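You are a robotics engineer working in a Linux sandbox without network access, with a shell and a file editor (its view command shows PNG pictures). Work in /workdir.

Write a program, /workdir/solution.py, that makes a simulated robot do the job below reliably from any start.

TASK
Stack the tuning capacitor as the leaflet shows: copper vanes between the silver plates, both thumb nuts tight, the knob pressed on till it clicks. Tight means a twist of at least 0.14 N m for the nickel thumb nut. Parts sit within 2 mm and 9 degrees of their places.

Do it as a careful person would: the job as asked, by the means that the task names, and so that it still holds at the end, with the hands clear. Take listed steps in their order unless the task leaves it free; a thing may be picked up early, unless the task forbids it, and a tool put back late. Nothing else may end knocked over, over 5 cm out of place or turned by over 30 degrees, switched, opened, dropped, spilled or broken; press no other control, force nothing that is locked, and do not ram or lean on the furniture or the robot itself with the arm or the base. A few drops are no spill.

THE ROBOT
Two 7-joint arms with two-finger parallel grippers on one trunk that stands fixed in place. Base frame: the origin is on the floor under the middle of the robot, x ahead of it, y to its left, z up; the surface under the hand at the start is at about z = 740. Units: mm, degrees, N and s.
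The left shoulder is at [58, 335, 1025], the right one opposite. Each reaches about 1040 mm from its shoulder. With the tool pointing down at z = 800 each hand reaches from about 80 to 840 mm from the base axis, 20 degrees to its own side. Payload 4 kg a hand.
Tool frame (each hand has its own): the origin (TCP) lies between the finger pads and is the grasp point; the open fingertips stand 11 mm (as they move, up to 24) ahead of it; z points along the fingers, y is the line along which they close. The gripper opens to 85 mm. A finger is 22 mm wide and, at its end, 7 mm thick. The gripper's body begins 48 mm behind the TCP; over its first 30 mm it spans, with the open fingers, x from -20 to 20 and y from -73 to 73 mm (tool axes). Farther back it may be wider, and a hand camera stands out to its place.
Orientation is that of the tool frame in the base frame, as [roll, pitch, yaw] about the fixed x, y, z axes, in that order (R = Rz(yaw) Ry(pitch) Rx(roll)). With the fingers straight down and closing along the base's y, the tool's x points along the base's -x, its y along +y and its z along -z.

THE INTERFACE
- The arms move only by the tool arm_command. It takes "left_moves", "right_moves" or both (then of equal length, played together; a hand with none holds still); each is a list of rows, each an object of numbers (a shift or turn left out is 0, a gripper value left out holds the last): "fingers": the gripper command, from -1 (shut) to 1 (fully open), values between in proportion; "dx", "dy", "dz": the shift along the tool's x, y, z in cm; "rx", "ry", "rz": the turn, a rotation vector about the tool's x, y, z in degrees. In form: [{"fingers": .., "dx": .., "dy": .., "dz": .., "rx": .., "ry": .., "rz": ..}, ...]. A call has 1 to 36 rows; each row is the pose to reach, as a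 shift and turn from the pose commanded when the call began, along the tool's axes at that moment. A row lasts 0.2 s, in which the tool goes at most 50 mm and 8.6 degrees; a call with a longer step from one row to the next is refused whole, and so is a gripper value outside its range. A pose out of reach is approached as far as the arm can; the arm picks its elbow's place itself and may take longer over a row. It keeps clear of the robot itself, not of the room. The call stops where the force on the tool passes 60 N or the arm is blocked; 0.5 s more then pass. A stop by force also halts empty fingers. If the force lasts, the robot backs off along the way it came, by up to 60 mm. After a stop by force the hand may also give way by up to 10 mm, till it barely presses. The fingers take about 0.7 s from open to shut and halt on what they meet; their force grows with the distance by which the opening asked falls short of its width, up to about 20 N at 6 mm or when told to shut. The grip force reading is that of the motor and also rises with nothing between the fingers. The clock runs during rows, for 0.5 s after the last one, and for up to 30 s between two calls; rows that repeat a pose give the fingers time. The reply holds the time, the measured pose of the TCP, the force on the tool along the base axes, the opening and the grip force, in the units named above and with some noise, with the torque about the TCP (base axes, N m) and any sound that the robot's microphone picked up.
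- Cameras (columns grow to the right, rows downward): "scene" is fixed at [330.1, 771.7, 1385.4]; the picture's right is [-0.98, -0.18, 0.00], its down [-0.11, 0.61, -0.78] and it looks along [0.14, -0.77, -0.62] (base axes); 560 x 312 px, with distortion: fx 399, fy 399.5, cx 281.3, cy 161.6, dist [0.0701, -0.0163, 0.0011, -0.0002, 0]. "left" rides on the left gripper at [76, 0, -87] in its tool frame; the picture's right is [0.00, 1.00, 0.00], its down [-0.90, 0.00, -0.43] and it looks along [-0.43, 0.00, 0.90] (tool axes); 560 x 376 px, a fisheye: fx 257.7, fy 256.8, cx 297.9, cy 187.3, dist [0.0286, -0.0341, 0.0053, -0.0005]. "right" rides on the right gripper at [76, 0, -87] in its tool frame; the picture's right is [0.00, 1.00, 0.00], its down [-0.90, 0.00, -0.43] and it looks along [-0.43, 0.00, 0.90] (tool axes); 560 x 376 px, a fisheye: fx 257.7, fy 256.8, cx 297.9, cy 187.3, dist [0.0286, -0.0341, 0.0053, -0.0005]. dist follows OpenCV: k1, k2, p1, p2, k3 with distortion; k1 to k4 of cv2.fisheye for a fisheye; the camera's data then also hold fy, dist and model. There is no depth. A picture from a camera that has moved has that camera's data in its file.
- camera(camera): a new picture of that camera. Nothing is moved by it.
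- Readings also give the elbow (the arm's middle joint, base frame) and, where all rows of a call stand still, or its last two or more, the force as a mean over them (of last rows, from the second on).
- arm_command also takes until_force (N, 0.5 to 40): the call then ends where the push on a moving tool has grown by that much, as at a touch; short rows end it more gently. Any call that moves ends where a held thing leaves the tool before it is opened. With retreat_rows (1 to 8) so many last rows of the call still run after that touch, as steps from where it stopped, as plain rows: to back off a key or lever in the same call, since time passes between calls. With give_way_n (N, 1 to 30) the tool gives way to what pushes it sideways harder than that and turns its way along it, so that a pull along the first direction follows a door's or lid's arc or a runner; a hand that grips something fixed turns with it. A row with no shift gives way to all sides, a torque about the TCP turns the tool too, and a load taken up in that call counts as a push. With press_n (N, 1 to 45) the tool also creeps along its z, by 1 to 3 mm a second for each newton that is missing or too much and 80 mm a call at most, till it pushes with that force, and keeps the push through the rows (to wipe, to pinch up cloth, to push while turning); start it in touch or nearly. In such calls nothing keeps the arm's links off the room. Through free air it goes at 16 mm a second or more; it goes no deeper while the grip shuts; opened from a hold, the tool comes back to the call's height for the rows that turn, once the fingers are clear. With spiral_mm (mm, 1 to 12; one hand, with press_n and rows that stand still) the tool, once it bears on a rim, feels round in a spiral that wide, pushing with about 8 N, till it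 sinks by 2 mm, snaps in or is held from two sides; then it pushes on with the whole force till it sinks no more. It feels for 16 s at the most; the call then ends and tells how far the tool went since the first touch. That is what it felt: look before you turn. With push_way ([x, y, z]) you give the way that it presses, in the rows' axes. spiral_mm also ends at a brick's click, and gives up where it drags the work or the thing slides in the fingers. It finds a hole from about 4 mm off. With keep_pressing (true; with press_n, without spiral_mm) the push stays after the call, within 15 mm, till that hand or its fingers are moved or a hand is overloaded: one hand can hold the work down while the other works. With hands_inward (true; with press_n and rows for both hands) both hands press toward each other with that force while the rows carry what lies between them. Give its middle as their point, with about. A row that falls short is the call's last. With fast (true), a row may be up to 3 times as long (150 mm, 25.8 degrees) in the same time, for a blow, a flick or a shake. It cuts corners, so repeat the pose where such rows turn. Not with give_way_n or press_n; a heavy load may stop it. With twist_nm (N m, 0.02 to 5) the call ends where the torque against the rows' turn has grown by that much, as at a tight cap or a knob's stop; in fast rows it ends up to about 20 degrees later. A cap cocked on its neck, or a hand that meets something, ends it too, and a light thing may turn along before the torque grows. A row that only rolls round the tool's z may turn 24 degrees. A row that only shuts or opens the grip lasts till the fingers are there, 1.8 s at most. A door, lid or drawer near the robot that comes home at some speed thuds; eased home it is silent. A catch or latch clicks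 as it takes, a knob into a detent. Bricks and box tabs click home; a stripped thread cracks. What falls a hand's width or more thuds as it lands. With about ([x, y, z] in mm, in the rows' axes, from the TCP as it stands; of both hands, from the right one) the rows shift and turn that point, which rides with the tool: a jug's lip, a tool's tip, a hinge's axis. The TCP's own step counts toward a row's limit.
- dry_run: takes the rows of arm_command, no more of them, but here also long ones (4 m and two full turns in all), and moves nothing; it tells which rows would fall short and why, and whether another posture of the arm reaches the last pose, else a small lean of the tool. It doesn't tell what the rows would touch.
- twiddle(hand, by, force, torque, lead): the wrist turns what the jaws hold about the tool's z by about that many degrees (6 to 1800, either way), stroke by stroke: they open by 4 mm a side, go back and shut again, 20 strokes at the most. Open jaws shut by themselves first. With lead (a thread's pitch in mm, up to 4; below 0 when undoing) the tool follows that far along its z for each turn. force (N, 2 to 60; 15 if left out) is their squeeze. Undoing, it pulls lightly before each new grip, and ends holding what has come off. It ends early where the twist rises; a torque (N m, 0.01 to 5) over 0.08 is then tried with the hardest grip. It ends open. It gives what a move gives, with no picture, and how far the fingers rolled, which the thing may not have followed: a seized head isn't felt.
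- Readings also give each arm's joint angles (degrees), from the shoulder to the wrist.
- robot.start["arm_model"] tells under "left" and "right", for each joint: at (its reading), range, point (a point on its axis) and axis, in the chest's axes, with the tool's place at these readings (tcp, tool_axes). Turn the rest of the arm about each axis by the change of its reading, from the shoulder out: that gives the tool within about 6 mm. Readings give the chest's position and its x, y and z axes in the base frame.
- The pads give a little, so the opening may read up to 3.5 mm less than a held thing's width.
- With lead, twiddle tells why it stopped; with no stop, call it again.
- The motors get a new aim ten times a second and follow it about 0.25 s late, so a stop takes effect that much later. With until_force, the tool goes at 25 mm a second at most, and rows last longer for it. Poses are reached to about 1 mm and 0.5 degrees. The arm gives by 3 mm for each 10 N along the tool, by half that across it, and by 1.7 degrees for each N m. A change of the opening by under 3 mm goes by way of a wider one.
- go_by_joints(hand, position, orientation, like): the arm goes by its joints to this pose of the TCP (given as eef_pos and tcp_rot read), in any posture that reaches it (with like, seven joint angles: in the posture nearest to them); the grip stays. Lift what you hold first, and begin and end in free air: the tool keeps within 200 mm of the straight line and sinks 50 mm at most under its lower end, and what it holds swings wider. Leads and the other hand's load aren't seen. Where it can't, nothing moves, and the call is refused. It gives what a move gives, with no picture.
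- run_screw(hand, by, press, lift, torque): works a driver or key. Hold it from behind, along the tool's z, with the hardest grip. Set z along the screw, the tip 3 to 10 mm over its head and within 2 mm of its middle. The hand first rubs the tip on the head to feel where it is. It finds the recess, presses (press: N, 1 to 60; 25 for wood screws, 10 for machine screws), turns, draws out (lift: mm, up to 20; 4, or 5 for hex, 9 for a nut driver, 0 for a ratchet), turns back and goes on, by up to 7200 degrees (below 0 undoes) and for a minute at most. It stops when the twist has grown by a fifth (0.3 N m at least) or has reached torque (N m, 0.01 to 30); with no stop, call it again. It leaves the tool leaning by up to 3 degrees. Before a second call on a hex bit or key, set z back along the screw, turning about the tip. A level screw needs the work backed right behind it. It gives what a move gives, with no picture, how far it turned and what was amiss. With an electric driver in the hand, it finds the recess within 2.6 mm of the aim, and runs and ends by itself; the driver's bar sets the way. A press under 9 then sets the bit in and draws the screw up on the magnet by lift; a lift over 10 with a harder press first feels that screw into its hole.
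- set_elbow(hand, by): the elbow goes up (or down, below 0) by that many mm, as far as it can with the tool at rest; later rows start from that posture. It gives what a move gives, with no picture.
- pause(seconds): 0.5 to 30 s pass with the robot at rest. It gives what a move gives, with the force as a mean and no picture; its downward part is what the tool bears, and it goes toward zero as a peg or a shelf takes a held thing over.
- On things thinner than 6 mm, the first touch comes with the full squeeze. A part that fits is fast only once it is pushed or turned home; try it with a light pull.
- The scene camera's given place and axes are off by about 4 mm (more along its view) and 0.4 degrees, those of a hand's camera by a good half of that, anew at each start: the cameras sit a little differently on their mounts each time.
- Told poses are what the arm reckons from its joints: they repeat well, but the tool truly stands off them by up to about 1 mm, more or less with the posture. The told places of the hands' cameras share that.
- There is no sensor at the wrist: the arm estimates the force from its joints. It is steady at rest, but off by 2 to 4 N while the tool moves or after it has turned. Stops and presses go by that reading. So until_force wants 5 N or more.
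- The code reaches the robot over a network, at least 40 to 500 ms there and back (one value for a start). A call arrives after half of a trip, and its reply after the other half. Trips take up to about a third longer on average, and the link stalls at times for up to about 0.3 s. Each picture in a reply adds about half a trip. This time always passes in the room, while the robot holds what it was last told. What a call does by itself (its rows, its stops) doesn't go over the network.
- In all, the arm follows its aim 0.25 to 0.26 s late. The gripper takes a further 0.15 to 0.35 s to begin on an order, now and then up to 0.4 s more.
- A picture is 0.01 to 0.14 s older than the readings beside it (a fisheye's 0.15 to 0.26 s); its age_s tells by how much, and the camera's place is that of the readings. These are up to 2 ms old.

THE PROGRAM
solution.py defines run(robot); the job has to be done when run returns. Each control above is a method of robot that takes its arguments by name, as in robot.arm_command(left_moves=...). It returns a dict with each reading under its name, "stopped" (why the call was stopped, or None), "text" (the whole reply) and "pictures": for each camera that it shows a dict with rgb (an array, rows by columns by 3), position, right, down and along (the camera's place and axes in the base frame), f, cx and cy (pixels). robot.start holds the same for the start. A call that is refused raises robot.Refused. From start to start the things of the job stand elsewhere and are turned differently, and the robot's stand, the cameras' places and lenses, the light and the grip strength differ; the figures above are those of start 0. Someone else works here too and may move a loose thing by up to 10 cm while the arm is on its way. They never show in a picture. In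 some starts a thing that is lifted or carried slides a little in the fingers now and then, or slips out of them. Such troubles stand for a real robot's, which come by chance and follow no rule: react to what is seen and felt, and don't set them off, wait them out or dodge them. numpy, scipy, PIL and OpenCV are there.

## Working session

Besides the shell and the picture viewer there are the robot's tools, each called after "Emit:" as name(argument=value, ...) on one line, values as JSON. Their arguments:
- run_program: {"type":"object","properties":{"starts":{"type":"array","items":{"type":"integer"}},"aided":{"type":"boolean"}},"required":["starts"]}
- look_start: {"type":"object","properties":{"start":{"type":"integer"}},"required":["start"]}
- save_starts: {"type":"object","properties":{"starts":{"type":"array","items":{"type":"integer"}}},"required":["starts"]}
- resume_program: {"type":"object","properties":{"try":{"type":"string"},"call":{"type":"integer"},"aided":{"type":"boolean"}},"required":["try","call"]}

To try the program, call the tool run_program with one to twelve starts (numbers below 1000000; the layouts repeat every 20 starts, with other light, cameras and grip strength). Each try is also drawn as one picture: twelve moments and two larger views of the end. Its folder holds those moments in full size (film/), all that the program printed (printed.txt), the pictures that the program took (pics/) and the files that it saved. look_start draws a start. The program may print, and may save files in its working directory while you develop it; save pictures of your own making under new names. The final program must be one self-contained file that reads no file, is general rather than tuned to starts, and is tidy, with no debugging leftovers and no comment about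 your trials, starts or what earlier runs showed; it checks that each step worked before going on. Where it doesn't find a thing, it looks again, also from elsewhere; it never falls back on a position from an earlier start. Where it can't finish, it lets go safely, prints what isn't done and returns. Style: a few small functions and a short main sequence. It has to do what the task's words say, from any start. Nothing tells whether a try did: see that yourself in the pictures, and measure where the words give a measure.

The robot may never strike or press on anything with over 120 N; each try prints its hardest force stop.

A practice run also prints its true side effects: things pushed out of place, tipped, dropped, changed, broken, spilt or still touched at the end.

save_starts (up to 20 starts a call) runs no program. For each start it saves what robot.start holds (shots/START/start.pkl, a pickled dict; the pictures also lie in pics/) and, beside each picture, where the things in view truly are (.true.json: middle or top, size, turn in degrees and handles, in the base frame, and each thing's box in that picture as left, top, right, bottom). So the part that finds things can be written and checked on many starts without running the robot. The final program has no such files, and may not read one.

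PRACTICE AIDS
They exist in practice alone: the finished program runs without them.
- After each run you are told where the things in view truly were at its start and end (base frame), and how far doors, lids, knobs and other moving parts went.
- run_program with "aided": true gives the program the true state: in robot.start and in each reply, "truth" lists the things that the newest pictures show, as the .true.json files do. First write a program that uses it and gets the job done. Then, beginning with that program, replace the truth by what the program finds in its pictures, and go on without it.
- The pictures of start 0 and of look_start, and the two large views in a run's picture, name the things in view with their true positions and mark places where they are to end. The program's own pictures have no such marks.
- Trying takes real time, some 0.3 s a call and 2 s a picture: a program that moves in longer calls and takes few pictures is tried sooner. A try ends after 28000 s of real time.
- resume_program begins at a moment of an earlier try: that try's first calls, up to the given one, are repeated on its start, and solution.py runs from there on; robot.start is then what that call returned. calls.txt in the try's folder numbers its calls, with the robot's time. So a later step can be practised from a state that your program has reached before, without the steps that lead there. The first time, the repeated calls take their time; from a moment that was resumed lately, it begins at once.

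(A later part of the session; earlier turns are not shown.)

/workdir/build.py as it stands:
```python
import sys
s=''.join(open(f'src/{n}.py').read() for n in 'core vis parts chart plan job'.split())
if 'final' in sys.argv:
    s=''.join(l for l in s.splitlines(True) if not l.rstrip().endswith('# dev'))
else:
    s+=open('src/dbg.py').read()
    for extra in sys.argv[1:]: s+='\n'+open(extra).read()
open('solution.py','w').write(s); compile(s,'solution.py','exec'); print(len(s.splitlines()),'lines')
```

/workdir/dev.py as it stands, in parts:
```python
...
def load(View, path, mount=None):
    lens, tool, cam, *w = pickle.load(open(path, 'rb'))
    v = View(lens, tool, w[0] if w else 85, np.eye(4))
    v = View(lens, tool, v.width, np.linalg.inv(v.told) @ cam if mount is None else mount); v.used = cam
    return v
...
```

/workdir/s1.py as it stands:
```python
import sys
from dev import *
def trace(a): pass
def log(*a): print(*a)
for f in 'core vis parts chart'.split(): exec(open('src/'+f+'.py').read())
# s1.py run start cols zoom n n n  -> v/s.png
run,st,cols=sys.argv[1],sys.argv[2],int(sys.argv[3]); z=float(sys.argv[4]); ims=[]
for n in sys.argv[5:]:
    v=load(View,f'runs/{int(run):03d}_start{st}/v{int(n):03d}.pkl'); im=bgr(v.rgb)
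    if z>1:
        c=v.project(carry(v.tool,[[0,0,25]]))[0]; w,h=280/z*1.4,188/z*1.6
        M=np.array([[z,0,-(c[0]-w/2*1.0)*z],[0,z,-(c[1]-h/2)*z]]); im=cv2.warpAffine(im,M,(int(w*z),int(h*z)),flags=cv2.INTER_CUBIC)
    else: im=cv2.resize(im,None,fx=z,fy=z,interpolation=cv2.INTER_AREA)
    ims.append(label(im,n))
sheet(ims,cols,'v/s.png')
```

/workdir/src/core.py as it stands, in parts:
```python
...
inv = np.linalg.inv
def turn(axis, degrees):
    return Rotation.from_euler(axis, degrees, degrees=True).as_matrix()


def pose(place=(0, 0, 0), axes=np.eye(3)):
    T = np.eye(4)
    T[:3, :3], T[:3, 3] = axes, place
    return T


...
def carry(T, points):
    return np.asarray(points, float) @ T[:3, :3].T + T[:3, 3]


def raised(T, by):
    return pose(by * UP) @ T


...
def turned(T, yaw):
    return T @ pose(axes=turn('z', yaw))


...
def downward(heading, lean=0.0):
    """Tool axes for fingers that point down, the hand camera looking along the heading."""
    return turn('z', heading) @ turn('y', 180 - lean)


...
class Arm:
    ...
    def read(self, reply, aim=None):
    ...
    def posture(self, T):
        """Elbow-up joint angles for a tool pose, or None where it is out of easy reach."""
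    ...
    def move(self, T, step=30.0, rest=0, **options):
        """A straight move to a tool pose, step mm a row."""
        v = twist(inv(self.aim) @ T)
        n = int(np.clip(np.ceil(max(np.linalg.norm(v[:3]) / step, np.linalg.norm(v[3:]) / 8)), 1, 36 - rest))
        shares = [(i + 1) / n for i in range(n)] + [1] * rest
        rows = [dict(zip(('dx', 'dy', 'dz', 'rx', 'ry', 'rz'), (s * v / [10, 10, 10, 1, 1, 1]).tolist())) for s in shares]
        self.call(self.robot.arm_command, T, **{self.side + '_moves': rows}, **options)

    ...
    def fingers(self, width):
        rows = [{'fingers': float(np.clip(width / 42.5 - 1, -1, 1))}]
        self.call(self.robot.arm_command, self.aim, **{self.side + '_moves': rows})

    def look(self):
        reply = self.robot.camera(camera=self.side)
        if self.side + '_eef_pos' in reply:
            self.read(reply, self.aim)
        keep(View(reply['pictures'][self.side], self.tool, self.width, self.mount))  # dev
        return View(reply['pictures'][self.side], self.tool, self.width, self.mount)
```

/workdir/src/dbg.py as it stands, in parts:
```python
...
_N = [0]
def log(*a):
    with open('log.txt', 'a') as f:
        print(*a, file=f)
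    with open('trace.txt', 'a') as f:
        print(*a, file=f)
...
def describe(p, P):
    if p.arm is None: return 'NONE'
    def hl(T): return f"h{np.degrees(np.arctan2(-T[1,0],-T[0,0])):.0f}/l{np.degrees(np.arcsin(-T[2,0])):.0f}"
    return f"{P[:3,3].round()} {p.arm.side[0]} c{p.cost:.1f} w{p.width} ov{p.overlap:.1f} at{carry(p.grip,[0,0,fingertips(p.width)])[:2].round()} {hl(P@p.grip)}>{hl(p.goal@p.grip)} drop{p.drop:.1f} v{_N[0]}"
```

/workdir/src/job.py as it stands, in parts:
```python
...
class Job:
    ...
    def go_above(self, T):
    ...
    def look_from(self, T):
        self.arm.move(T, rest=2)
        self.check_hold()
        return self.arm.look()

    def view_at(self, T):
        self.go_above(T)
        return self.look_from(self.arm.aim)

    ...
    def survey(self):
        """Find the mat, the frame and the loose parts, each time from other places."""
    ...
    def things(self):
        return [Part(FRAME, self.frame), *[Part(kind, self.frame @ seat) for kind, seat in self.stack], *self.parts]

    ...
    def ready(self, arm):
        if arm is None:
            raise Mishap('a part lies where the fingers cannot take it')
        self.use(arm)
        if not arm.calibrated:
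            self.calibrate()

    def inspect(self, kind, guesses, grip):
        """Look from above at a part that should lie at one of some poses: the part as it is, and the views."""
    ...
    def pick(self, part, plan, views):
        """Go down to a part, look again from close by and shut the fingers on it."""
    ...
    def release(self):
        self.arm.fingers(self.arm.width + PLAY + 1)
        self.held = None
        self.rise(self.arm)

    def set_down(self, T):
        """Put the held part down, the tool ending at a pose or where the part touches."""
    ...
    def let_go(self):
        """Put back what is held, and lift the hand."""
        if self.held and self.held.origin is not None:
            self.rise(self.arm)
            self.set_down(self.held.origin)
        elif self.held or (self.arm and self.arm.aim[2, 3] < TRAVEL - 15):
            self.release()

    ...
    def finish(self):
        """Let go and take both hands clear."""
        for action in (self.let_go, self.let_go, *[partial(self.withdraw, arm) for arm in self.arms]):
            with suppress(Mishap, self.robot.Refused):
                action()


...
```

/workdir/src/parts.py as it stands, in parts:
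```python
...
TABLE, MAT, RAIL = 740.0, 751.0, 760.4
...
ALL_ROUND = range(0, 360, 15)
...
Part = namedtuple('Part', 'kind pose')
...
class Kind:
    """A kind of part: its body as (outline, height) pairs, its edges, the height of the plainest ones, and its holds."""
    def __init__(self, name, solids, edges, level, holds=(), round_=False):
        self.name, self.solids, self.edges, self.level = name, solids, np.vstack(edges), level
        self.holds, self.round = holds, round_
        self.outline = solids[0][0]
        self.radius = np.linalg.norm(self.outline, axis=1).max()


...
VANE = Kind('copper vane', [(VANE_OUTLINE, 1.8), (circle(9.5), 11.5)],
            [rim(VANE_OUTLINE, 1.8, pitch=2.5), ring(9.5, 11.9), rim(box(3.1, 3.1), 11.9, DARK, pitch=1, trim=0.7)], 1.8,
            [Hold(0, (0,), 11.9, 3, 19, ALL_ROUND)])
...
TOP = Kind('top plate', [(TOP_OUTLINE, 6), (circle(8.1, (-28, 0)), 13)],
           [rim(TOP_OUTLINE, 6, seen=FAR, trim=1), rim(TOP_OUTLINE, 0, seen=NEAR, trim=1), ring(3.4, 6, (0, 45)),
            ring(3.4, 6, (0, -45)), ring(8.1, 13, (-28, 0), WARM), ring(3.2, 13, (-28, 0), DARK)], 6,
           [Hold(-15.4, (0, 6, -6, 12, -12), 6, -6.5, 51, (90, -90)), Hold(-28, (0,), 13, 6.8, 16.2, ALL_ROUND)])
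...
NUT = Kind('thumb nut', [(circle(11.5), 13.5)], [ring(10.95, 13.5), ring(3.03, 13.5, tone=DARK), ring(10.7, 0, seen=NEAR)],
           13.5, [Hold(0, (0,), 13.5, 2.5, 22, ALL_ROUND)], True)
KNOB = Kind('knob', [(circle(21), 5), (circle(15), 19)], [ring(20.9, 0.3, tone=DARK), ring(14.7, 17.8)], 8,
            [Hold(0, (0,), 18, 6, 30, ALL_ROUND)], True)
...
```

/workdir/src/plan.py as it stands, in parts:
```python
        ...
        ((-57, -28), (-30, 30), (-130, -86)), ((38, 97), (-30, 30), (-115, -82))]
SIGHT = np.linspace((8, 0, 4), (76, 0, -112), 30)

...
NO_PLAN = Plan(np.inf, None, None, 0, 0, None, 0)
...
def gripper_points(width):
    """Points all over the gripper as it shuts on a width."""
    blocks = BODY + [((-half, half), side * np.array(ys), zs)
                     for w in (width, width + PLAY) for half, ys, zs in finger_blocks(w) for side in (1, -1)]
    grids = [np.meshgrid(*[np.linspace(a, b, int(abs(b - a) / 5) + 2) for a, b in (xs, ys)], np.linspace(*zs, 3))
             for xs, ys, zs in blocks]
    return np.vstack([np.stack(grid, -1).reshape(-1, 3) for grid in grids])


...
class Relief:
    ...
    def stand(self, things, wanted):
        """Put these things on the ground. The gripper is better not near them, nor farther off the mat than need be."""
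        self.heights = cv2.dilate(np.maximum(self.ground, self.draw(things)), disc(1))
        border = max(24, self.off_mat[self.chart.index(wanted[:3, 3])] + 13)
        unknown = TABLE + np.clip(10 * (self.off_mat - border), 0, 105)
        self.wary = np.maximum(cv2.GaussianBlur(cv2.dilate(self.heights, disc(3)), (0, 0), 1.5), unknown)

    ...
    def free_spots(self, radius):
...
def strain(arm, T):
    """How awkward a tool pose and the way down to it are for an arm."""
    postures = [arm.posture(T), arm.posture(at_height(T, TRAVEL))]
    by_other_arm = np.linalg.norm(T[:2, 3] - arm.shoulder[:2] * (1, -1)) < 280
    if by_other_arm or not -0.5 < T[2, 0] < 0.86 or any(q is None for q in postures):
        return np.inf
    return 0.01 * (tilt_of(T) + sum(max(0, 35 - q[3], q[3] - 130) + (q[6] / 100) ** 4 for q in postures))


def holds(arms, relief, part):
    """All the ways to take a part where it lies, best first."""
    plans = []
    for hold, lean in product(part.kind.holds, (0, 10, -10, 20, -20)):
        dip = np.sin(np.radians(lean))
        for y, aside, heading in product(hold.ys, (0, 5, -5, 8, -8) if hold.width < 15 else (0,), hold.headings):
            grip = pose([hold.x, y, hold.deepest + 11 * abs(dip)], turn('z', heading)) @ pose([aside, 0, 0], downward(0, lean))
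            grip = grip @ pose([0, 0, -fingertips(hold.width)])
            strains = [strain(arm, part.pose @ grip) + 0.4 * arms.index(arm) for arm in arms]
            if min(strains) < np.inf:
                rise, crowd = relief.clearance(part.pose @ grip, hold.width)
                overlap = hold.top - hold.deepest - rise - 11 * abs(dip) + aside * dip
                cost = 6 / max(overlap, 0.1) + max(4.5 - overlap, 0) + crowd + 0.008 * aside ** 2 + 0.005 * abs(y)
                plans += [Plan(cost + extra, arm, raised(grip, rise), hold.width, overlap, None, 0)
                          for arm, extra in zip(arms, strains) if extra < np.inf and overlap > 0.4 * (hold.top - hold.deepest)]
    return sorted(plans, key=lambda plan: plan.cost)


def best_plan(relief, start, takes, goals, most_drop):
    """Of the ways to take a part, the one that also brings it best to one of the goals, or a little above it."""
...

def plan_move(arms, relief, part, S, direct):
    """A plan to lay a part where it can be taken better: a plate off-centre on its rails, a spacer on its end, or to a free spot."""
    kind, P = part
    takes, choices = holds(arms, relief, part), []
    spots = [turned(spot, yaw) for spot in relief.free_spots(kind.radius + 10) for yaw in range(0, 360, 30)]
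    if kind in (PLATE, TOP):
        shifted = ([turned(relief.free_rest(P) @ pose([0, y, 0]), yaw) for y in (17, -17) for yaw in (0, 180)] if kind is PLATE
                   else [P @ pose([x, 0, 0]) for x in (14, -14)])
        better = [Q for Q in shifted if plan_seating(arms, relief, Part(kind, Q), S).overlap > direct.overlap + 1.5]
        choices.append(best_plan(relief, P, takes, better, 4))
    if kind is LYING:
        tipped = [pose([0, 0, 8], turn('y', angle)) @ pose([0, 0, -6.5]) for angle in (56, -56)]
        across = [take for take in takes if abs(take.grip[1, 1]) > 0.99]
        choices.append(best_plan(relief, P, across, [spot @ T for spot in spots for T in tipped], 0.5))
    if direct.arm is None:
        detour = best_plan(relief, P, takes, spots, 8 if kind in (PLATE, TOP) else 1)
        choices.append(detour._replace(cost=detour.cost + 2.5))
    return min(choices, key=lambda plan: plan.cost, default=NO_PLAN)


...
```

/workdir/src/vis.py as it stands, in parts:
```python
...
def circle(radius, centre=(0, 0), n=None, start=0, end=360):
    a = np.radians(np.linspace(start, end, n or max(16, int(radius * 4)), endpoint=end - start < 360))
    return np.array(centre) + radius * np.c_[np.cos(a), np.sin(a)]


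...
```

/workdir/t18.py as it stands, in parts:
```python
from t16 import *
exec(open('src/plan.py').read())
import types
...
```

View /workdir/v/s.png

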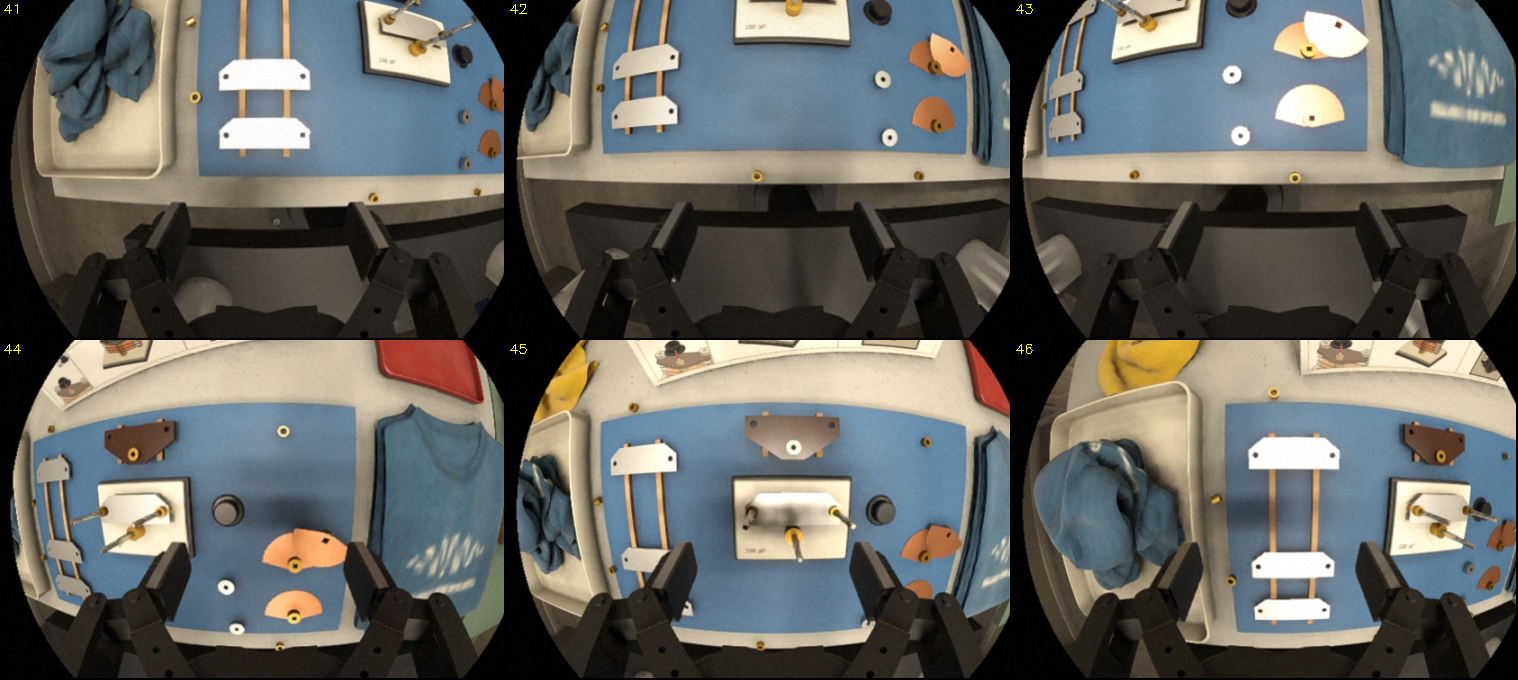

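```bash
cd /workdir && cat x_flat.py; mkdir -p old5 && cp src/*.py old5/; python - <<'E'
import pickle,glob
s=pickle.load(open(sorted(glob.glob('shots/*/start.pkl'))[0],'rb'))
m=s['arm_model']['left']
print([j['range'] for j in (m['joints'] if isinstance(m,dict) and 'joints' in m else m)])
E
cat > t30.py <<'E'
from dev import *
def trace(a): pass
for f in 'core vis parts chart plan'.split(): exec(open('src/'+f+'.py').read())
class A(Arm):
    def __init__(s,side): s.side=side; s.sign=1 if side=='left' else -1; s.shoulder=np.array([60.,330*s.sign,1025])
arms=[A('left'),A('right')]
for lean in (60,70,90):
  for x in (300,430,560):
    for y in (-200,0,200):
        print(lean,x,y,[[h for h in range(-180,180,15) if a.posture(pose([x,y,800],downward(h,lean))) is not None and a.posture(pose([x,y,905],downward(h,lean))) is not None] for a in arms])
print(downward(0,60))
E
python t30.py
```

```text
def run(robot):
    """Dev: lay a plate flat or let it fall at chance places, and fetch it each time."""
    job = Job(robot); job.survey()
    rng = np.random.default_rng(int(robot.start['pictures']['left']['f'] * 100))
    seat = job.todo[0].pose
    part = sorted([p for p in job.parts if p.kind is PLATE], key=lambda p: np.linalg.norm(p.pose[:2, 3] - job.frame[:2, 3]))[0]
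    home = part.pose; others = [p.pose for p in job.parts if p.kind is PLATE and p is not part]
    job.fetch(part, seat)
    for n in range(4):
        if not job.held: break
        if n != 2:
            for _ in range(20000):
                G = at_height(job.relief.mat @ pose([rng.uniform(-130, 130), rng.uniform(-100, 170), 0], turn('z', rng.uniform(0, 360))), MAT + 12)
                A = G @ inv(job.held.pose)
                if strain(job.arm, A) < 9 and job.relief.heights[beyond(PLATE.outline, G, job.relief.chart.places) < 4].max() < MAT + 1 and job.relief.clearance(A, 36)[0] < 1: break
            job.go_above(A); job.arm.feel(A, 5, 10)
        else:
            A = at_height(job.arm.tool, TRAVEL); goal = job.frame[:2, 3] + rng.uniform(-60, 60, 2)
            G = pose([*(home[:2, 3] + rng.uniform(0.15, 0.7) * (goal - home[:2, 3])), 880], turn('z', yaw_of(home) + rng.uniform(-60, 60)))
            A = G @ inv(job.held.pose)
            if job.arm.posture(at_height(A, TRAVEL)) is None: A = turned(G, 180) @ inv(job.held.pose)
            job.go_above(A); job.arm.move(job.arm.aim @ nudge(np.r_[0, 0, 0, 0, rng.uniform(-15, 15), 0]))
        job.release(); t = job.arm.reply['t']; log('DROP', n)
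        for attempt in range(5):
            try:
                job.let_go(); job.survey()
                loose = [p for p in job.parts if p.kind is PLATE]
                part = max(loose, key=lambda p: min(np.linalg.norm((p.pose - Q)[:2, 3]) for Q in others))
                print(n, len(loose), 'lies', part.pose[:3, 3].round(), round(yaw_of(part.pose)), 'tilt', round(tilt_of(part.pose)), end=' ')
                plan = job.fetch(part, seat); job.rise(job.arm); job.check_hold()
                print('taken', round(plan.overlap, 1), 'in', round(job.arm.reply['t'] - t), 's'); break
            except Mishap as e:
                print('MISHAP', e); log('MISHAP', e)
    job.finish()
60 300 -200 [[-165, -150, -135, 0, 15, 30], [-180, -165, -150, -135, -120, -105, -90, -75, -60, -45, -30, 90, 105, 120, 135, 150, 165]]
60 300 0 [[-180, -165, -150, -135, -120, 15, 30, 45, 60, 75], [-180, -75, -60, -45, -30, -15, 120, 135, 150, 165]]
60 300 200 [[-180, -165, -150, -135, -120, -105, -90, 30, 45, 60, 75, 90, 105, 120, 135, 150, 165], [-30, -15, 0, 135, 150, 165]]
60 430 -200 [[-150, -135, -120, 15, 30], [-120, -105, -90, -75, -60, -45, 90, 105, 120, 135, 150]]
60 430 0 [[-150, -135, -120, -105, 30, 45, 60, 75], [-75, -60, -45, -30, 105, 120, 135, 150]]
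60 430 200 [[-150, -135, -120, -105, -90, 45, 60, 75, 90, 105, 120], [-30, -15, 120, 135, 150]]
60 560 -200 [[-120, -105, 15, 30], [-90, -75, -60, -45, 75, 90, 105, 120]]
60 560 0 [[-135, -120, -105, 30, 45, 60], [-60, -45, -30, 105, 120, 135]]
60 560 200 [[-120, -105, -90, -75, 45, 60, 75, 90], [-30, -15, 105, 120]]
70 300 -200 [[-165, -150, -135, 0, 15, 30], [-180, -165, -150, -135, -120, -105, -90, -75, -60, -45, -30, 90, 105, 120, 135, 150, 165]]
70 300 0 [[-165, -150, -135, -120, 15, 30, 45, 60], [-60, -45, -30, -15, 120, 135, 150, 165]]
70 300 200 [[-180, -165, -150, -135, -120, -105, -90, 30, 45, 60, 75, 90, 105, 120, 135, 150, 165], [-30, -15, 0, 135, 150, 165]]
70 430 -200 [[-135, -120, 15, 30], [-105, -90, -75, -60, -45, 90, 105, 120, 135]]
70 430 0 [[-150, -135, -120, -105, 30, 45, 60], [-60, -45, -30, 105, 120, 135, 150]]
70 430 200 [[-135, -120, -105, -90, 45, 60, 75, 90, 105], [-30, -15, 120, 135]]
70 560 -200 [[-120, 15], [-90, -75, -60, 90, 105, 120]]
70 560 0 [[-120, -105, 30, 45, 60], [-60, -45, -30, 105, 120]]
70 560 200 [[-120, -105, -90, 60, 75, 90], [-15, 120]]
90 300 -200 [[-150, 15], [-90, -75, -60, -45, -30, 90, 105, 120, 135, 150]]
90 300 0 [[-150, -135, -120, 0, 15, 30, 45], [-45, -30, -15, 0, 120, 135, 150]]
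90 300 200 [[-150, -135, -120, -105, -90, 30, 45, 60, 75, 90], [-15, 150]]
90 430 -200 [[-135, 30], [-75, -60, -45, 75, 90, 105, 120]]
90 430 0 [[-135, -120, -105, 30, 45], [-45, -30, 105, 120, 135]]
90 430 200 [[-120, -105, -90, -75, 45, 60, 75], [-30, 135]]
90 560 -200 [[], [-75, -60, 90, 105]]
90 560 0 [[-120, 45], [-45, 120]]
90 560 200 [[-105, -90, 60, 75], []]
[[-0.5   0.    0.87]
 [ 0.    1.    0.  ]
 [-0.87  0.   -0.5 ]]Traceback (most recent call last):
  File "<stdin>", line 4, in <module>
TypeError: string indices must be integers, not 'str'
```

```bash
cd /workdir && python - <<'E'
import pickle,glob
s=pickle.load(open(sorted(glob.glob('shots/*/start.pkl'))[0],'rb'))
m=s['arm_model']['left']
print(str(m)[:900])
E
sed -i 's/for lean in (60,70,90)/for lean in (-60,-72,-90)/' t30.py; python t30.py | cut -c1-150
```

```text
{'at': [-18.37, 30.04, -51.69, 86.44, 23.97, 75.11, 144.28], 'range': [[-175.0, 175.0], [-126.0, 126.0], [-175.0, 175.0], [2.0, 145.0], [-175.0, 175.0], [-117.0, 117.0], [-175.0, 175.0]], 'point': [[60.0, 330.0, -128.4], [58.3, 335.1, 0.0], [156.2, 374.3, 182.1], [253.3, 402.4, 366.8], [414.0, 279.6, 315.9], [497.0, 219.6, 288.8], [497.0, 219.4, 121.3]], 'axis': [[0.0, 0.0, -1.0], [-0.3151, 0.949, 0.0], [0.475, 0.1577, 0.8657], [0.4493, 0.8024, -0.3928], [0.7846, -0.5647, -0.256], [0.5841, 0.8116, 0.0], [0.0008, -0.0006, -1.0]], 'slides': [False, False, False, False, False, False, False], 'tcp': [497.1, 219.3, -20.7], 'tool_axes': [[-1.0, 0.0004, -0.0008], [0.0004, 1.0, -0.0006], [0.0008, -0.0006, -1.0]]}
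-60 300 -200 [[-180, -165, -150, 15, 30, 45], []]
-60 300 0 [[-150, -135, -120, -105, 0, 15, 30, 45], [-45, -30, -15, 0, 105, 120, 135, 150]]
-60 300 200 [[], [-180, -45, -30, -15, 150, 165]]
-60 430 -200 [[-165, -150, 30, 45, 60], [-75, -60, -45, -30, 60, 75, 90, 105, 120]]
-60 430 0 [[-150, -135, -120, -105, 30, 45, 60, 75], [-75, -60, -45, -30, 105, 120, 135, 150]]
-60 430 200 [[-120, -105, -90, -75, -60, 30, 45, 60, 75], [-60, -45, -30, 150, 165]]
-60 560 -200 [[-165, -150, 60, 75], [-105, -90, -75, -60, 90, 105, 120, 135]]
-60 560 0 [[-150, -135, -120, 45, 60, 75], [-75, -60, -45, 120, 135, 150]]
-60 560 200 [[-135, -120, -105, -90, 60, 75, 90, 105], [-75, -60, 150, 165]]
-72 300 -200 [[-180, -165, -150, 15, 30, 45], []]
-72 300 0 [[-150, -135, -120, 15, 30, 45], [-45, -30, -15, 120, 135, 150]]
-72 300 200 [[], [-180, -45, -30, -15, 150, 165]]
-72 430 -200 [[-165, -150, 45, 60], [-75, -60, -45, 90, 105]]
-72 430 0 [[-150, -135, -120, 30, 45, 60, 75], [-75, -60, -45, -30, 120, 135, 150]]
-72 430 200 [[-105, -90, 45, 60, 75], [-60, -45, 150, 165]]
-72 560 -200 [[-165, 60], [-90, -75, -60, 90, 105, 120]]
-72 560 0 [[-150, -135, -120, 60, 75], [-75, -60, 120, 135, 150]]
-72 560 200 [[-120, -105, -90, 60, 75, 90], [-60, 165]]
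-90 300 -200 [[-165, 30], [150]]
-90 300 0 [[-135, 30], [-30, 135]]
-90 300 200 [[-150], [-30, 165]]
-90 430 -200 [[-150, 45], [-60, 105]]
-90 430 0 [[-150, -135, 45, 60], [-60, -45, 135, 150]]
-90 430 200 [[-105, 60], [-45, 150]]
-90 560 -200 [[], [-90, -75, 105, 120]]
-90 560 0 [[-135, 60], [-60, 135]]
-90 560 200 [[-120, -105, 75, 90], []]
[[-0.5   0.    0.87]
 [ 0.    1.    0.  ]
 [-0.87  0.   -0.5 ]]
```

```bash
cd /workdir && python - <<'E'
import re
def sub(f,a,b,n=1):
    s=open(f).read(); assert s.count(a)==n,(f,a,s.count(a)); open(f,'w').write(s.replace(a,b))
p='src/plan.py'
sub(p,"""    return np.vstack([np.stack(grid, -1).reshape(-1, 3) for grid in grids])""",
"""    return np.vstack([WRIST] + [np.stack(grid, -1).reshape(-1, 3) for grid in grids])""")
sub(p,"""SIGHT = np.linspace""","""WRIST = np.mgrid[-50:-49, -48:49:8, -360:-130:10].reshape(3, -1).T
SIGHT = np.linspace""")
sub(p,"not -0.5 < T[2, 0] < 0.86","not -0.65 < T[2, 0] < 0.97")
sub(p,"def holds(arms, relief, part):","def holds(arms, relief, part, leans=(0, 10, -10, 20, -20)):")
sub(p,"product(part.kind.holds, (0, 10, -10, 20, -20))","product(part.kind.holds, leans)")
sub(p,"(0, 5, -5, 8, -8) if hold.width < 15 else (0,)","(0, 5, -5, 8, -8) if hold.width < 15 or lean > 25 else (0,)")
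sub(p,'''def plan_move(arms''','''def plan_tipping(arms, relief, part):
    """A plan to take a part with the tool leaning one way and to let it go on a free spot, leaning the other way."""
    spots, plans = list(relief.free_spots(part.kind.radius + 10)), [NO_PLAN]
    for take in holds(arms, relief, part, [30])[:16]:
        tipped = pose(axes=downward(0, -part.kind.tip)) @ inv(take.grip)
        hull = carry(tipped, part.kind.hull)
        tipped = pose(-hull[hull[:, 2].argmin()] * (0, 0, 1) - hull.mean(0) * (1, 1, 0)) @ tipped
        plans.append(best_plan(relief, part.pose, [take], [turned(spot, yaw) @ tipped for spot in spots for yaw in ALL_ROUND], 6))
    return min(plans, key=lambda plan: plan.cost)


def plan_move(arms''')
p='src/parts.py'
sub(p,"""        self.outline = solids[0][0]
""","""        self.outline, self.tip = solids[0][0], 0
        self.hull = np.array([(*corner, z) for outline, top in solids for corner in outline for z in (0, top)])
""")
E
cat > x_odd.py <<'E'
def run(robot):
    """Dev: tip parts over and take pictures of them."""
    job = Job(robot); job.survey()
    rng = np.random.default_rng(int(robot.start['pictures']['left']['f'] * 100))
    order = [p for k in (VANE, TOP, KNOB, NUT) for p in job.parts if p.kind is k][1:]
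    for part in order:
        try:
            job.parts = [o for o in job.parts if o is not part]
            job.relief.stand(job.things(), part.pose)
            part.kind.tip = 75 if part.kind.radius > 30 else 60
            plan = plan_tipping(job.arms, job.relief, part)
            log('tip', part.kind.name, describe(plan, part.pose))
            job.ready(plan.arm)
            seen, views = job.inspect(part.kind, [part.pose], plan.grip)
            job.pick(seen, plan, views)
            T = raised(plan.goal @ plan.grip, plan.drop)
            if part is order[-1] or (part.kind is KNOB and rng.random() < 0.5):
                T = raised(T, 45) @ pose(axes=turn('y', 30))
                if T[2, 0] < 0.95: T = T @ pose(axes=turn('y', -60))
                job.go_above(raised(plan.goal @ plan.grip, 0)); job.arm.move(T); job.arm.look(); job.release()
            else:
                job.set_down(T)
            spot = carry(plan.goal, part.kind.hull).mean(0)
            job.parts.append(Part(Kind('x', [(circle(part.kind.radius + 8), 20)], [NUT.edges], 0), pose([*spot[:2], MAT])))
            log('  at', spot)
            for heading in (90, 180):
                T = pose([*spot[:2], 905], downward(heading))
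                if job.arm.posture(T) is not None:
                    job.arm.fingers(85); job.view_at(T); job.look_from(raised(T, -85))
        except Mishap as e:
            print('MISHAP', part.kind.name, e); log('MISHAP', e); job.let_go()
    log('SURVEY', _N[0]); job.survey()
    job.finish()
E
python build.py x_odd.py
```

```text
1292 lines
```

Emit:
run_program(starts=[2,3])

```text
start 2: the program ran to its end; ended at 409 s after 218 calls; force stops 0; side effects: none; picture: runs/028_start2/film.png
truly, at the start (base frame, mm): capacitor frame middle [456.0, 85.0, 802.0], turned -90.0 degrees; fixed plate middle [325.0, 280.0, 761.0], turned -90.0 degrees; brass spacer middle [234.0, 320.0, 746.0], turned -29.0 degrees; brass spacer middle [577.0, -10.0, 756.0], turned -160.0 degrees; copper moving vane middle [326.0, -120.0, 757.0], turned -90.0 degrees; fixed plate middle [395.0, 280.0, 761.0], turned -90.0 degrees; brass spacer middle [239.0, -71.0, 745.0], turned -27.0 degrees; brass spacer middle [272.0, 205.0, 756.0], turned -109.0 degrees; copper moving vane middle [414.0, -120.0, 757.0], turned -90.0 degrees; fixed plate middle [465.0, 280.0, 761.0], turned -90.0 degrees; brass spacer middle [466.0, 183.0, 756.0], turned -34.0 degrees; brass spacer middle [525.0, -53.0, 756.0], turned 66.0 degrees; copper moving vane middle [502.0, -120.0, 757.0], turned -90.0 degrees; fixed plate middle [535.0, 280.0, 761.0], turned -90.0 degrees; brass spacer middle [257.0, 274.0, 746.0], turned -71.0 degrees; brass spacer middle [545.0, -23.0, 756.0], turned 87.0 degrees
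truly, at the end (base frame, mm): capacitor frame middle [453.0, 89.0, 802.0], turned -92.0 degrees; fixed plate middle [325.0, 280.0, 761.0], turned -90.0 degrees; brass spacer middle [234.0, 320.0, 746.0], turned -29.0 degrees; brass spacer middle [577.0, -10.0, 756.0], turned -160.0 degrees; copper moving vane middle [326.0, -120.0, 757.0], turned -90.0 degrees; fixed plate middle [395.0, 280.0, 761.0], turned -90.0 degrees; brass spacer middle [239.0, -71.0, 745.0], turned -27.0 degrees; brass spacer middle [272.0, 205.0, 756.0], turned -109.0 degrees; copper moving vane middle [414.0, -120.0, 757.0], turned -90.0 degrees; fixed plate middle [465.0, 280.0, 761.0], turned -90.0 degrees; brass spacer middle [466.0, 183.0, 756.0], turned -33.0 degrees; brass spacer middle [525.0, -53.0, 756.0], turned 66.0 degrees; copper moving vane middle [502.0, -120.0, 757.0], turned -90.0 degrees; fixed plate middle [535.0, 280.0, 761.0], turned -90.0 degrees; brass spacer middle [257.0, 274.0, 746.0], turned -71.0 degrees; brass spacer middle [545.0, -23.0, 756.0], turned 87.0 degrees
MISHAP copper vane refused: it found no way there; nothing moved
MISHAP copper vane refused: it found no way there; nothing moved
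MISHAP top plate a part lies where the fingers cannot take it

start 3: the program ran to its end; ended at 422 s after 227 calls; force stops 0; side effects: none; picture: runs/028_start3/film.png
truly, at the start (base frame, mm): capacitor frame middle [456.0, 85.0, 802.0], turned -90.0 degrees; fixed plate middle [325.0, 280.0, 761.0], turned -90.0 degrees; brass spacer middle [516.0, -14.0, 756.0], turned 147.0 degrees; brass spacer middle [542.0, 173.0, 756.0], turned -77.0 degrees; copper moving vane middle [318.0, -126.0, 757.0], turned 26.0 degrees; fixed plate middle [395.0, 280.0, 761.0], turned -90.0 degrees; brass spacer middle [258.0, 61.0, 745.0], turned -4.0 degrees; brass spacer middle [304.0, 7.0, 756.0], turned 79.0 degrees; copper moving vane middle [414.0, -120.0, 757.0], turned -90.0 degrees; fixed plate middle [465.0, 280.0, 761.0], turned -90.0 degrees; brass spacer middle [242.0, -50.0, 745.0], turned 48.0 degrees; brass spacer middle [365.0, 202.0, 756.0], turned -149.0 degrees; copper moving vane middle [502.0, -120.0, 757.0], turned -90.0 degrees; fixed plate middle [535.0, 280.0, 761.0], turned -90.0 degrees; brass spacer middle [549.0, -45.0, 756.0], turned 10.0 degrees; brass spacer middle [452.0, 190.0, 756.0], turned 27.0 degrees
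truly, at the end (base frame, mm): capacitor frame middle [456.0, 85.0, 802.0], turned -90.0 degrees; fixed plate middle [325.0, 280.0, 761.0], turned -90.0 degrees; brass spacer middle [516.0, -14.0, 756.0], turned 147.0 degrees; brass spacer middle [542.0, 173.0, 756.0], turned -77.0 degrees; copper moving vane middle [318.0, -127.0, 757.0], turned 26.0 degrees; fixed plate middle [395.0, 280.0, 761.0], turned -90.0 degrees; brass spacer middle [258.0, 61.0, 745.0], turned -4.0 degrees; brass spacer middle [304.0, 7.0, 756.0], turned 80.0 degrees; copper moving vane middle [406.0, -113.0, 757.0], turned -86.0 degrees; fixed plate middle [465.0, 280.0, 761.0], turned -90.0 degrees; brass spacer middle [242.0, -50.0, 745.0], turned 48.0 degrees; brass spacer middle [365.0, 202.0, 756.0], turned -149.0 degrees; copper moving vane middle [502.0, -120.0, 757.0], turned -90.0 degrees; fixed plate middle [535.0, 280.0, 761.0], turned -90.0 degrees; brass spacer middle [549.0, -45.0, 756.0], turned 10.0 degrees; brass spacer middle [452.0, 190.0, 756.0], turned 27.0 degrees
MISHAP copper vane refused: it found no way there; nothing moved
MISHAP copper vane the copper vane slipped out of the fingers
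MISHAP top plate a part lies where the fingers cannot take it
```

```bash
cd /workdir && for s in 2 3; do grep -v "found\|brassy" runs/028_start$s/log.txt | cut -c1-150; done; grep -n -B14 -A6 "MISHAP" runs/028_start3/trace.txt | sed -n 22,50p | cut -c1-130; grep -i -B1 -A3 "refus" runs/028_start2/calls.txt | cut -c1-250 | head -20
```

```text
frame [455.7   85.21 755.25   0.     0.    -0.23] 0.82
calibrate left [454.75  84.87 751.     0.     0.    -0.07] 0.8 [-0.53 -1.05  3.41 -0.09  0.18 -0.14]
tip copper vane [ 309. -119.  751.] l c2.6 w19 ov5.9 at[-1. -5.] h-105/l30>h-90/l-75 drop0.0 v12
  inspect copper vane False [-0.41 -1.36  0.    0.    0.   -0.03] 0.96
  near [-0.05 -0.03  0.    0.    0.   -0.05] 0.88
  held [ 0.17 -0.31  0.05 -0.    0.    0.4 ] 0.86 width 18.9 29.9
tip copper vane [ 397. -120.  751.] l c2.9 w19 ov5.9 at[ 5. -1.] h-15/l30>h-90/l-75 drop0.0 v15
  inspect copper vane False [0.8  0.08 0.   0.   0.   0.06] 0.98
  near [-0.22  0.01  0.53  0.    0.   -0.04] 0.92
  held [-0.18  0.31 -0.   -0.    0.   -0.09] 0.93 width 18.9 29.8
tip top plate NONE
MISHAP a part lies where the fingers cannot take it
tip knob [464. -33. 751.] l c2.0 w30 ov9.0 at[-5.  0.] h180/l30>h-90/l-60 drop0.0 v18
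  inspect knob False [-1.24 -0.59  0.    0.    0.    0.  ] 0.78
  near [ 0.18 -0.14  0.14  0.    0.    0.  ] 0.59
  held [ 0.28  0.37  0.   -0.   -0.   -0.  ] 0.52 width 29.9 29.6
  at [544.28 183.57 772.  ]
tip thumb nut [306. -27. 751.] l c2.2 w22 ov8.0 at[0. 5.] h90/l30>h45/l-60 drop3.7 v25
  inspect thumb nut False [-0.47  0.41  0.    0.    0.    0.  ] 0.8
  near [-0.09 -0.02  0.14  0.    0.    0.  ] 0.85
  held [-0.54  0.16 -0.   -0.   -0.   -0.  ] 0.78 width 22.1 29.5
  at [337.28 161.57 762.47]
tip thumb nut [362. -27. 751.] l c2.2 w22 ov8.0 at[4. 4.] h45/l30>h45/l-60 drop3.6 v32
  inspect thumb nut False [0.23 0.69 0.   0.   0.   0.  ] 0.85
  near [ 0.06  0.   -0.04  0.    0.    0.  ] 0.87
  held [ 0.16  0.33  0.   -0.   -0.    0.  ] 0.77 width 21.2 29.9
  at [421.28 195.57 762.49]
SURVEY 40
frame [452.67  89.05 752.39   0.     0.    -1.77] 0.67
frame [458.49  85.38 751.76   0.     0.    -0.22] 0.85
calibrate left [456.32  84.49 751.     0.     0.     0.02] 0.82 [ 0.47 -0.21  0.7  -0.24  0.07 -0.21]
tip copper vane [ 326. -142.  751.] r c3.4 w19 ov5.9 at[-1.  5.] h-139/l30>h-60/l-75 drop0.0 v12
calibrate right [455.98  85.04 751.     0.     0.    -0.03] 0.82 [ 3.03  2.17  1.48 -0.08 -0.12 -0.05]
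  inspect copper vane False [ 0.97 -0.07  0.    0.    0.   -0.15] 0.94
  near [ 0.02  0.05  0.09  0.    0.   -0.01] 0.92
  held [-0.31  0.01  0.01 -0.    0.   -0.05] 0.92 width 18.9 20.7
tip copper vane [ 399. -121.  751.] r c2.9 w19 ov5.9 at[ 3. -4.] h-60/l30>h-45/l-75 drop0.7 v20
  inspect copper vane False [-0.86  0.62  0.    0.    0.   -0.44] 0.99
  near [-0.07  0.06  0.14  0.    0.   -0.12] 0.97
  held [ 0.54  0.08  0.02 -0.   -0.    0.23] 0.98 width 18.9 20.4
MISHAP the copper vane slipped out of the fingers
tip top plate NONE
MISHAP a part lies where the fingers cannot take it
tip knob [466. -33. 751.] r c2.0 w30 ov9.0 at[0. 5.] h90/l30>h90/l-60 drop0.0 v23
  inspect knob False [-1.    0.33  0.    0.    0.    0.  ] 0.82
  near [-0.13 -0.29  0.57  0.    0.    0.  ] 0.7
  held [ 0.18  0.13  0.01  0.    0.   -0.  ] 0.49 width 29.9 20.6
  at [ 560.88 -155.55  772.  ]
tip thumb nut [323. -30. 751.] r c2.5 w22 ov5.5 at[0. 0.] h-75/l30>h-45/l-60 drop1.7 v30
  inspect thumb nut False [-0.53  0.76  0.    0.    0.    0.  ] 0.84
  near [-0.2  -0.07 -0.01  0.    0.    0.  ] 0.87
  held [ 0.28 -0.39  0.   -0.   -0.   -0.  ] 0.78 width 21.6 20.2
  at [337.88  72.45 762.48]
tip thumb nut [364. -27. 751.] r c2.6 w22 ov5.5 at[0. 0.] h180/l30>h120/l-60 drop2.7 v37
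  inspect thumb nut False [-0.52  0.19  0.    0.    0.    0.  ] 0.83
  near [ 0.1  -0.06  0.28  0.    0.    0.  ] 0.85
  held [0.41 0.16 0.   0.   0.   0.  ] 0.81 width 22.1 20.7
  at [364.88  22.45 762.5 ]
SURVEY 45
frame [457.7   84.85 751.56   0.     0.    -0.16] 0.73
--
109-  inspect copper vane False [-0.86  0.62  0.    0.    0.   -0.44] 0.99
110-      . 163.0 r [ 394.3 -113.9  905.2] w 85.1 F [1.3 0.8 0.8]  
111-      . 164.4 r [ 394.2 -114.1  904.9] w 27.1 F [1.2 0.9 0.9]  
112-      . 169.0 r [ 394.2 -113.9  805.1] w 27.1 F [0.4 0.3 0.1]  
113-      . 170.2 r [ 394.6 -113.8  805.4] w 27.1 F [0.6 0.4 0.1]  
114-      view 22
115-  near [-0.07  0.06  0.14  0.    0.   -0.12] 0.97
116-      . 171.6 r [ 394.5 -113.6  794.9] w 27.1 F [-0.9 -1.7  0.3]  
117-      . 173.6 r [ 394.4 -113.3  780.1] w 27.1 F [-1.   0.2 -0.5]  
118-      . 174.8 r [ 394.4 -113.2  780.4] w 18.9 F [-0.8  0.5  0. ]  
119-      view 23
120-  held [ 0.54  0.08  0.02 -0.   -0.    0.23] 0.98 width 18.9 20.4
121-      . 175.9 r [ 394.7 -113.8  790.5] w 18.9 F [-0.1  2.  -1.5]  
122-      . 177.9 r [ 394.3 -113.8  905.5] w 0.0 F [0.1 1.9 0.2] stopped in row 4 (right hand): the held thing left the tool; the 
123:MISHAP the copper vane slipped out of the fingers
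124-tip top plate NONE
125:MISHAP a part lies where the fingers cannot take it
126-tip knob [466. -33. 751.] r c2.0 w30 ov9.0 at[0. 5.] h90/l30>h90/l-60 drop0.0 v23
127-      . 179.9 r [ 394.3 -113.8  905.2] w 85.1 F [0.1 1.4 0.6]  
128-      . 186.9 r [465.3 -39.8 905.2] w 85.1 F [-1.6  0.6 -2.2]  
129-      . 188.1 r [465.3 -39.8 905.3] w 85.1 F [-1.3  0.7 -2.2]  
130-      view 24
131-  inspect knob False [-1.    0.33  0.    0.    0.    0.  ] 0.82
```

View /workdir/runs/028_start2/film.png

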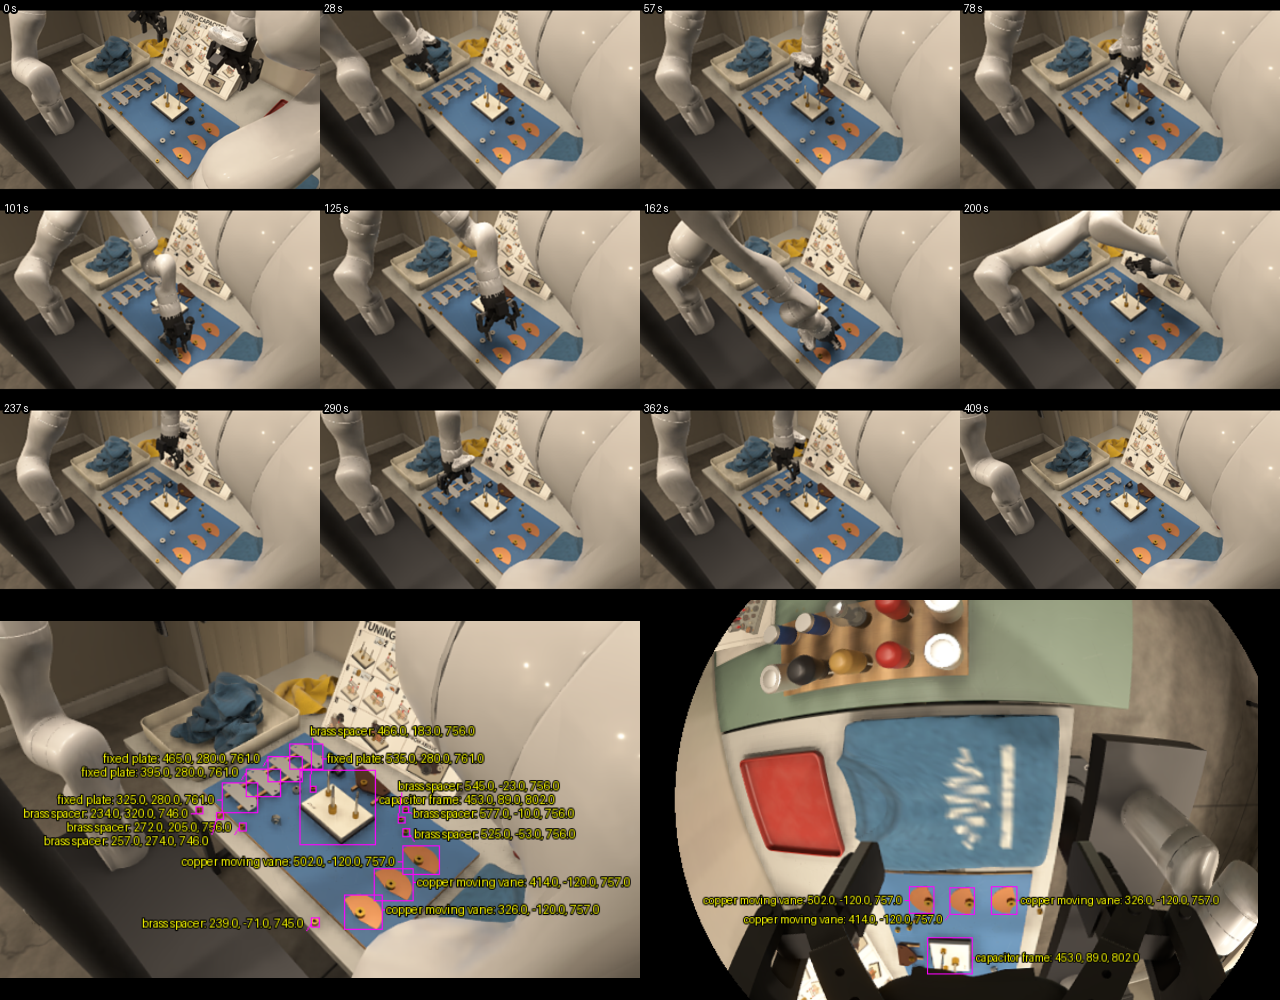

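```bash
cd /workdir && python s1.py 28 2 6 1.8 22 23 24 25 29 30 31 32 37 38 39 40; cp v/s.png v/a.png; python s1.py 28 3 6 1.8 27 28 29 30 34 35 36 37 42 43 44 45; python -c "
import cv2,numpy as np
a,b=cv2.imread('v/a.png'),cv2.imread('v/s.png'); im=np.vstack([a,b]); cv2.imwrite('v/s.png',cv2.resize(im,None,fx=0.66,fy=0.66,interpolation=cv2.INTER_AREA))"; awk '/ [lr] \[/{f=$0} {print}' runs/028_start2/trace.txt | grep -n "at \[\|stopped" | head
```

```text
144:  at [544.28 183.57 772.  ]
186:  at [337.28 161.57 762.47]
223:      . 340.6 l [439.7 211.5 822. ] w 21.2 F [-1.9  2.8 -1.2] stopped in row 4 (left hand): the arm was blocked; the commanded pose is now the measured one 
228:  at [421.28 195.57 762.49]
```

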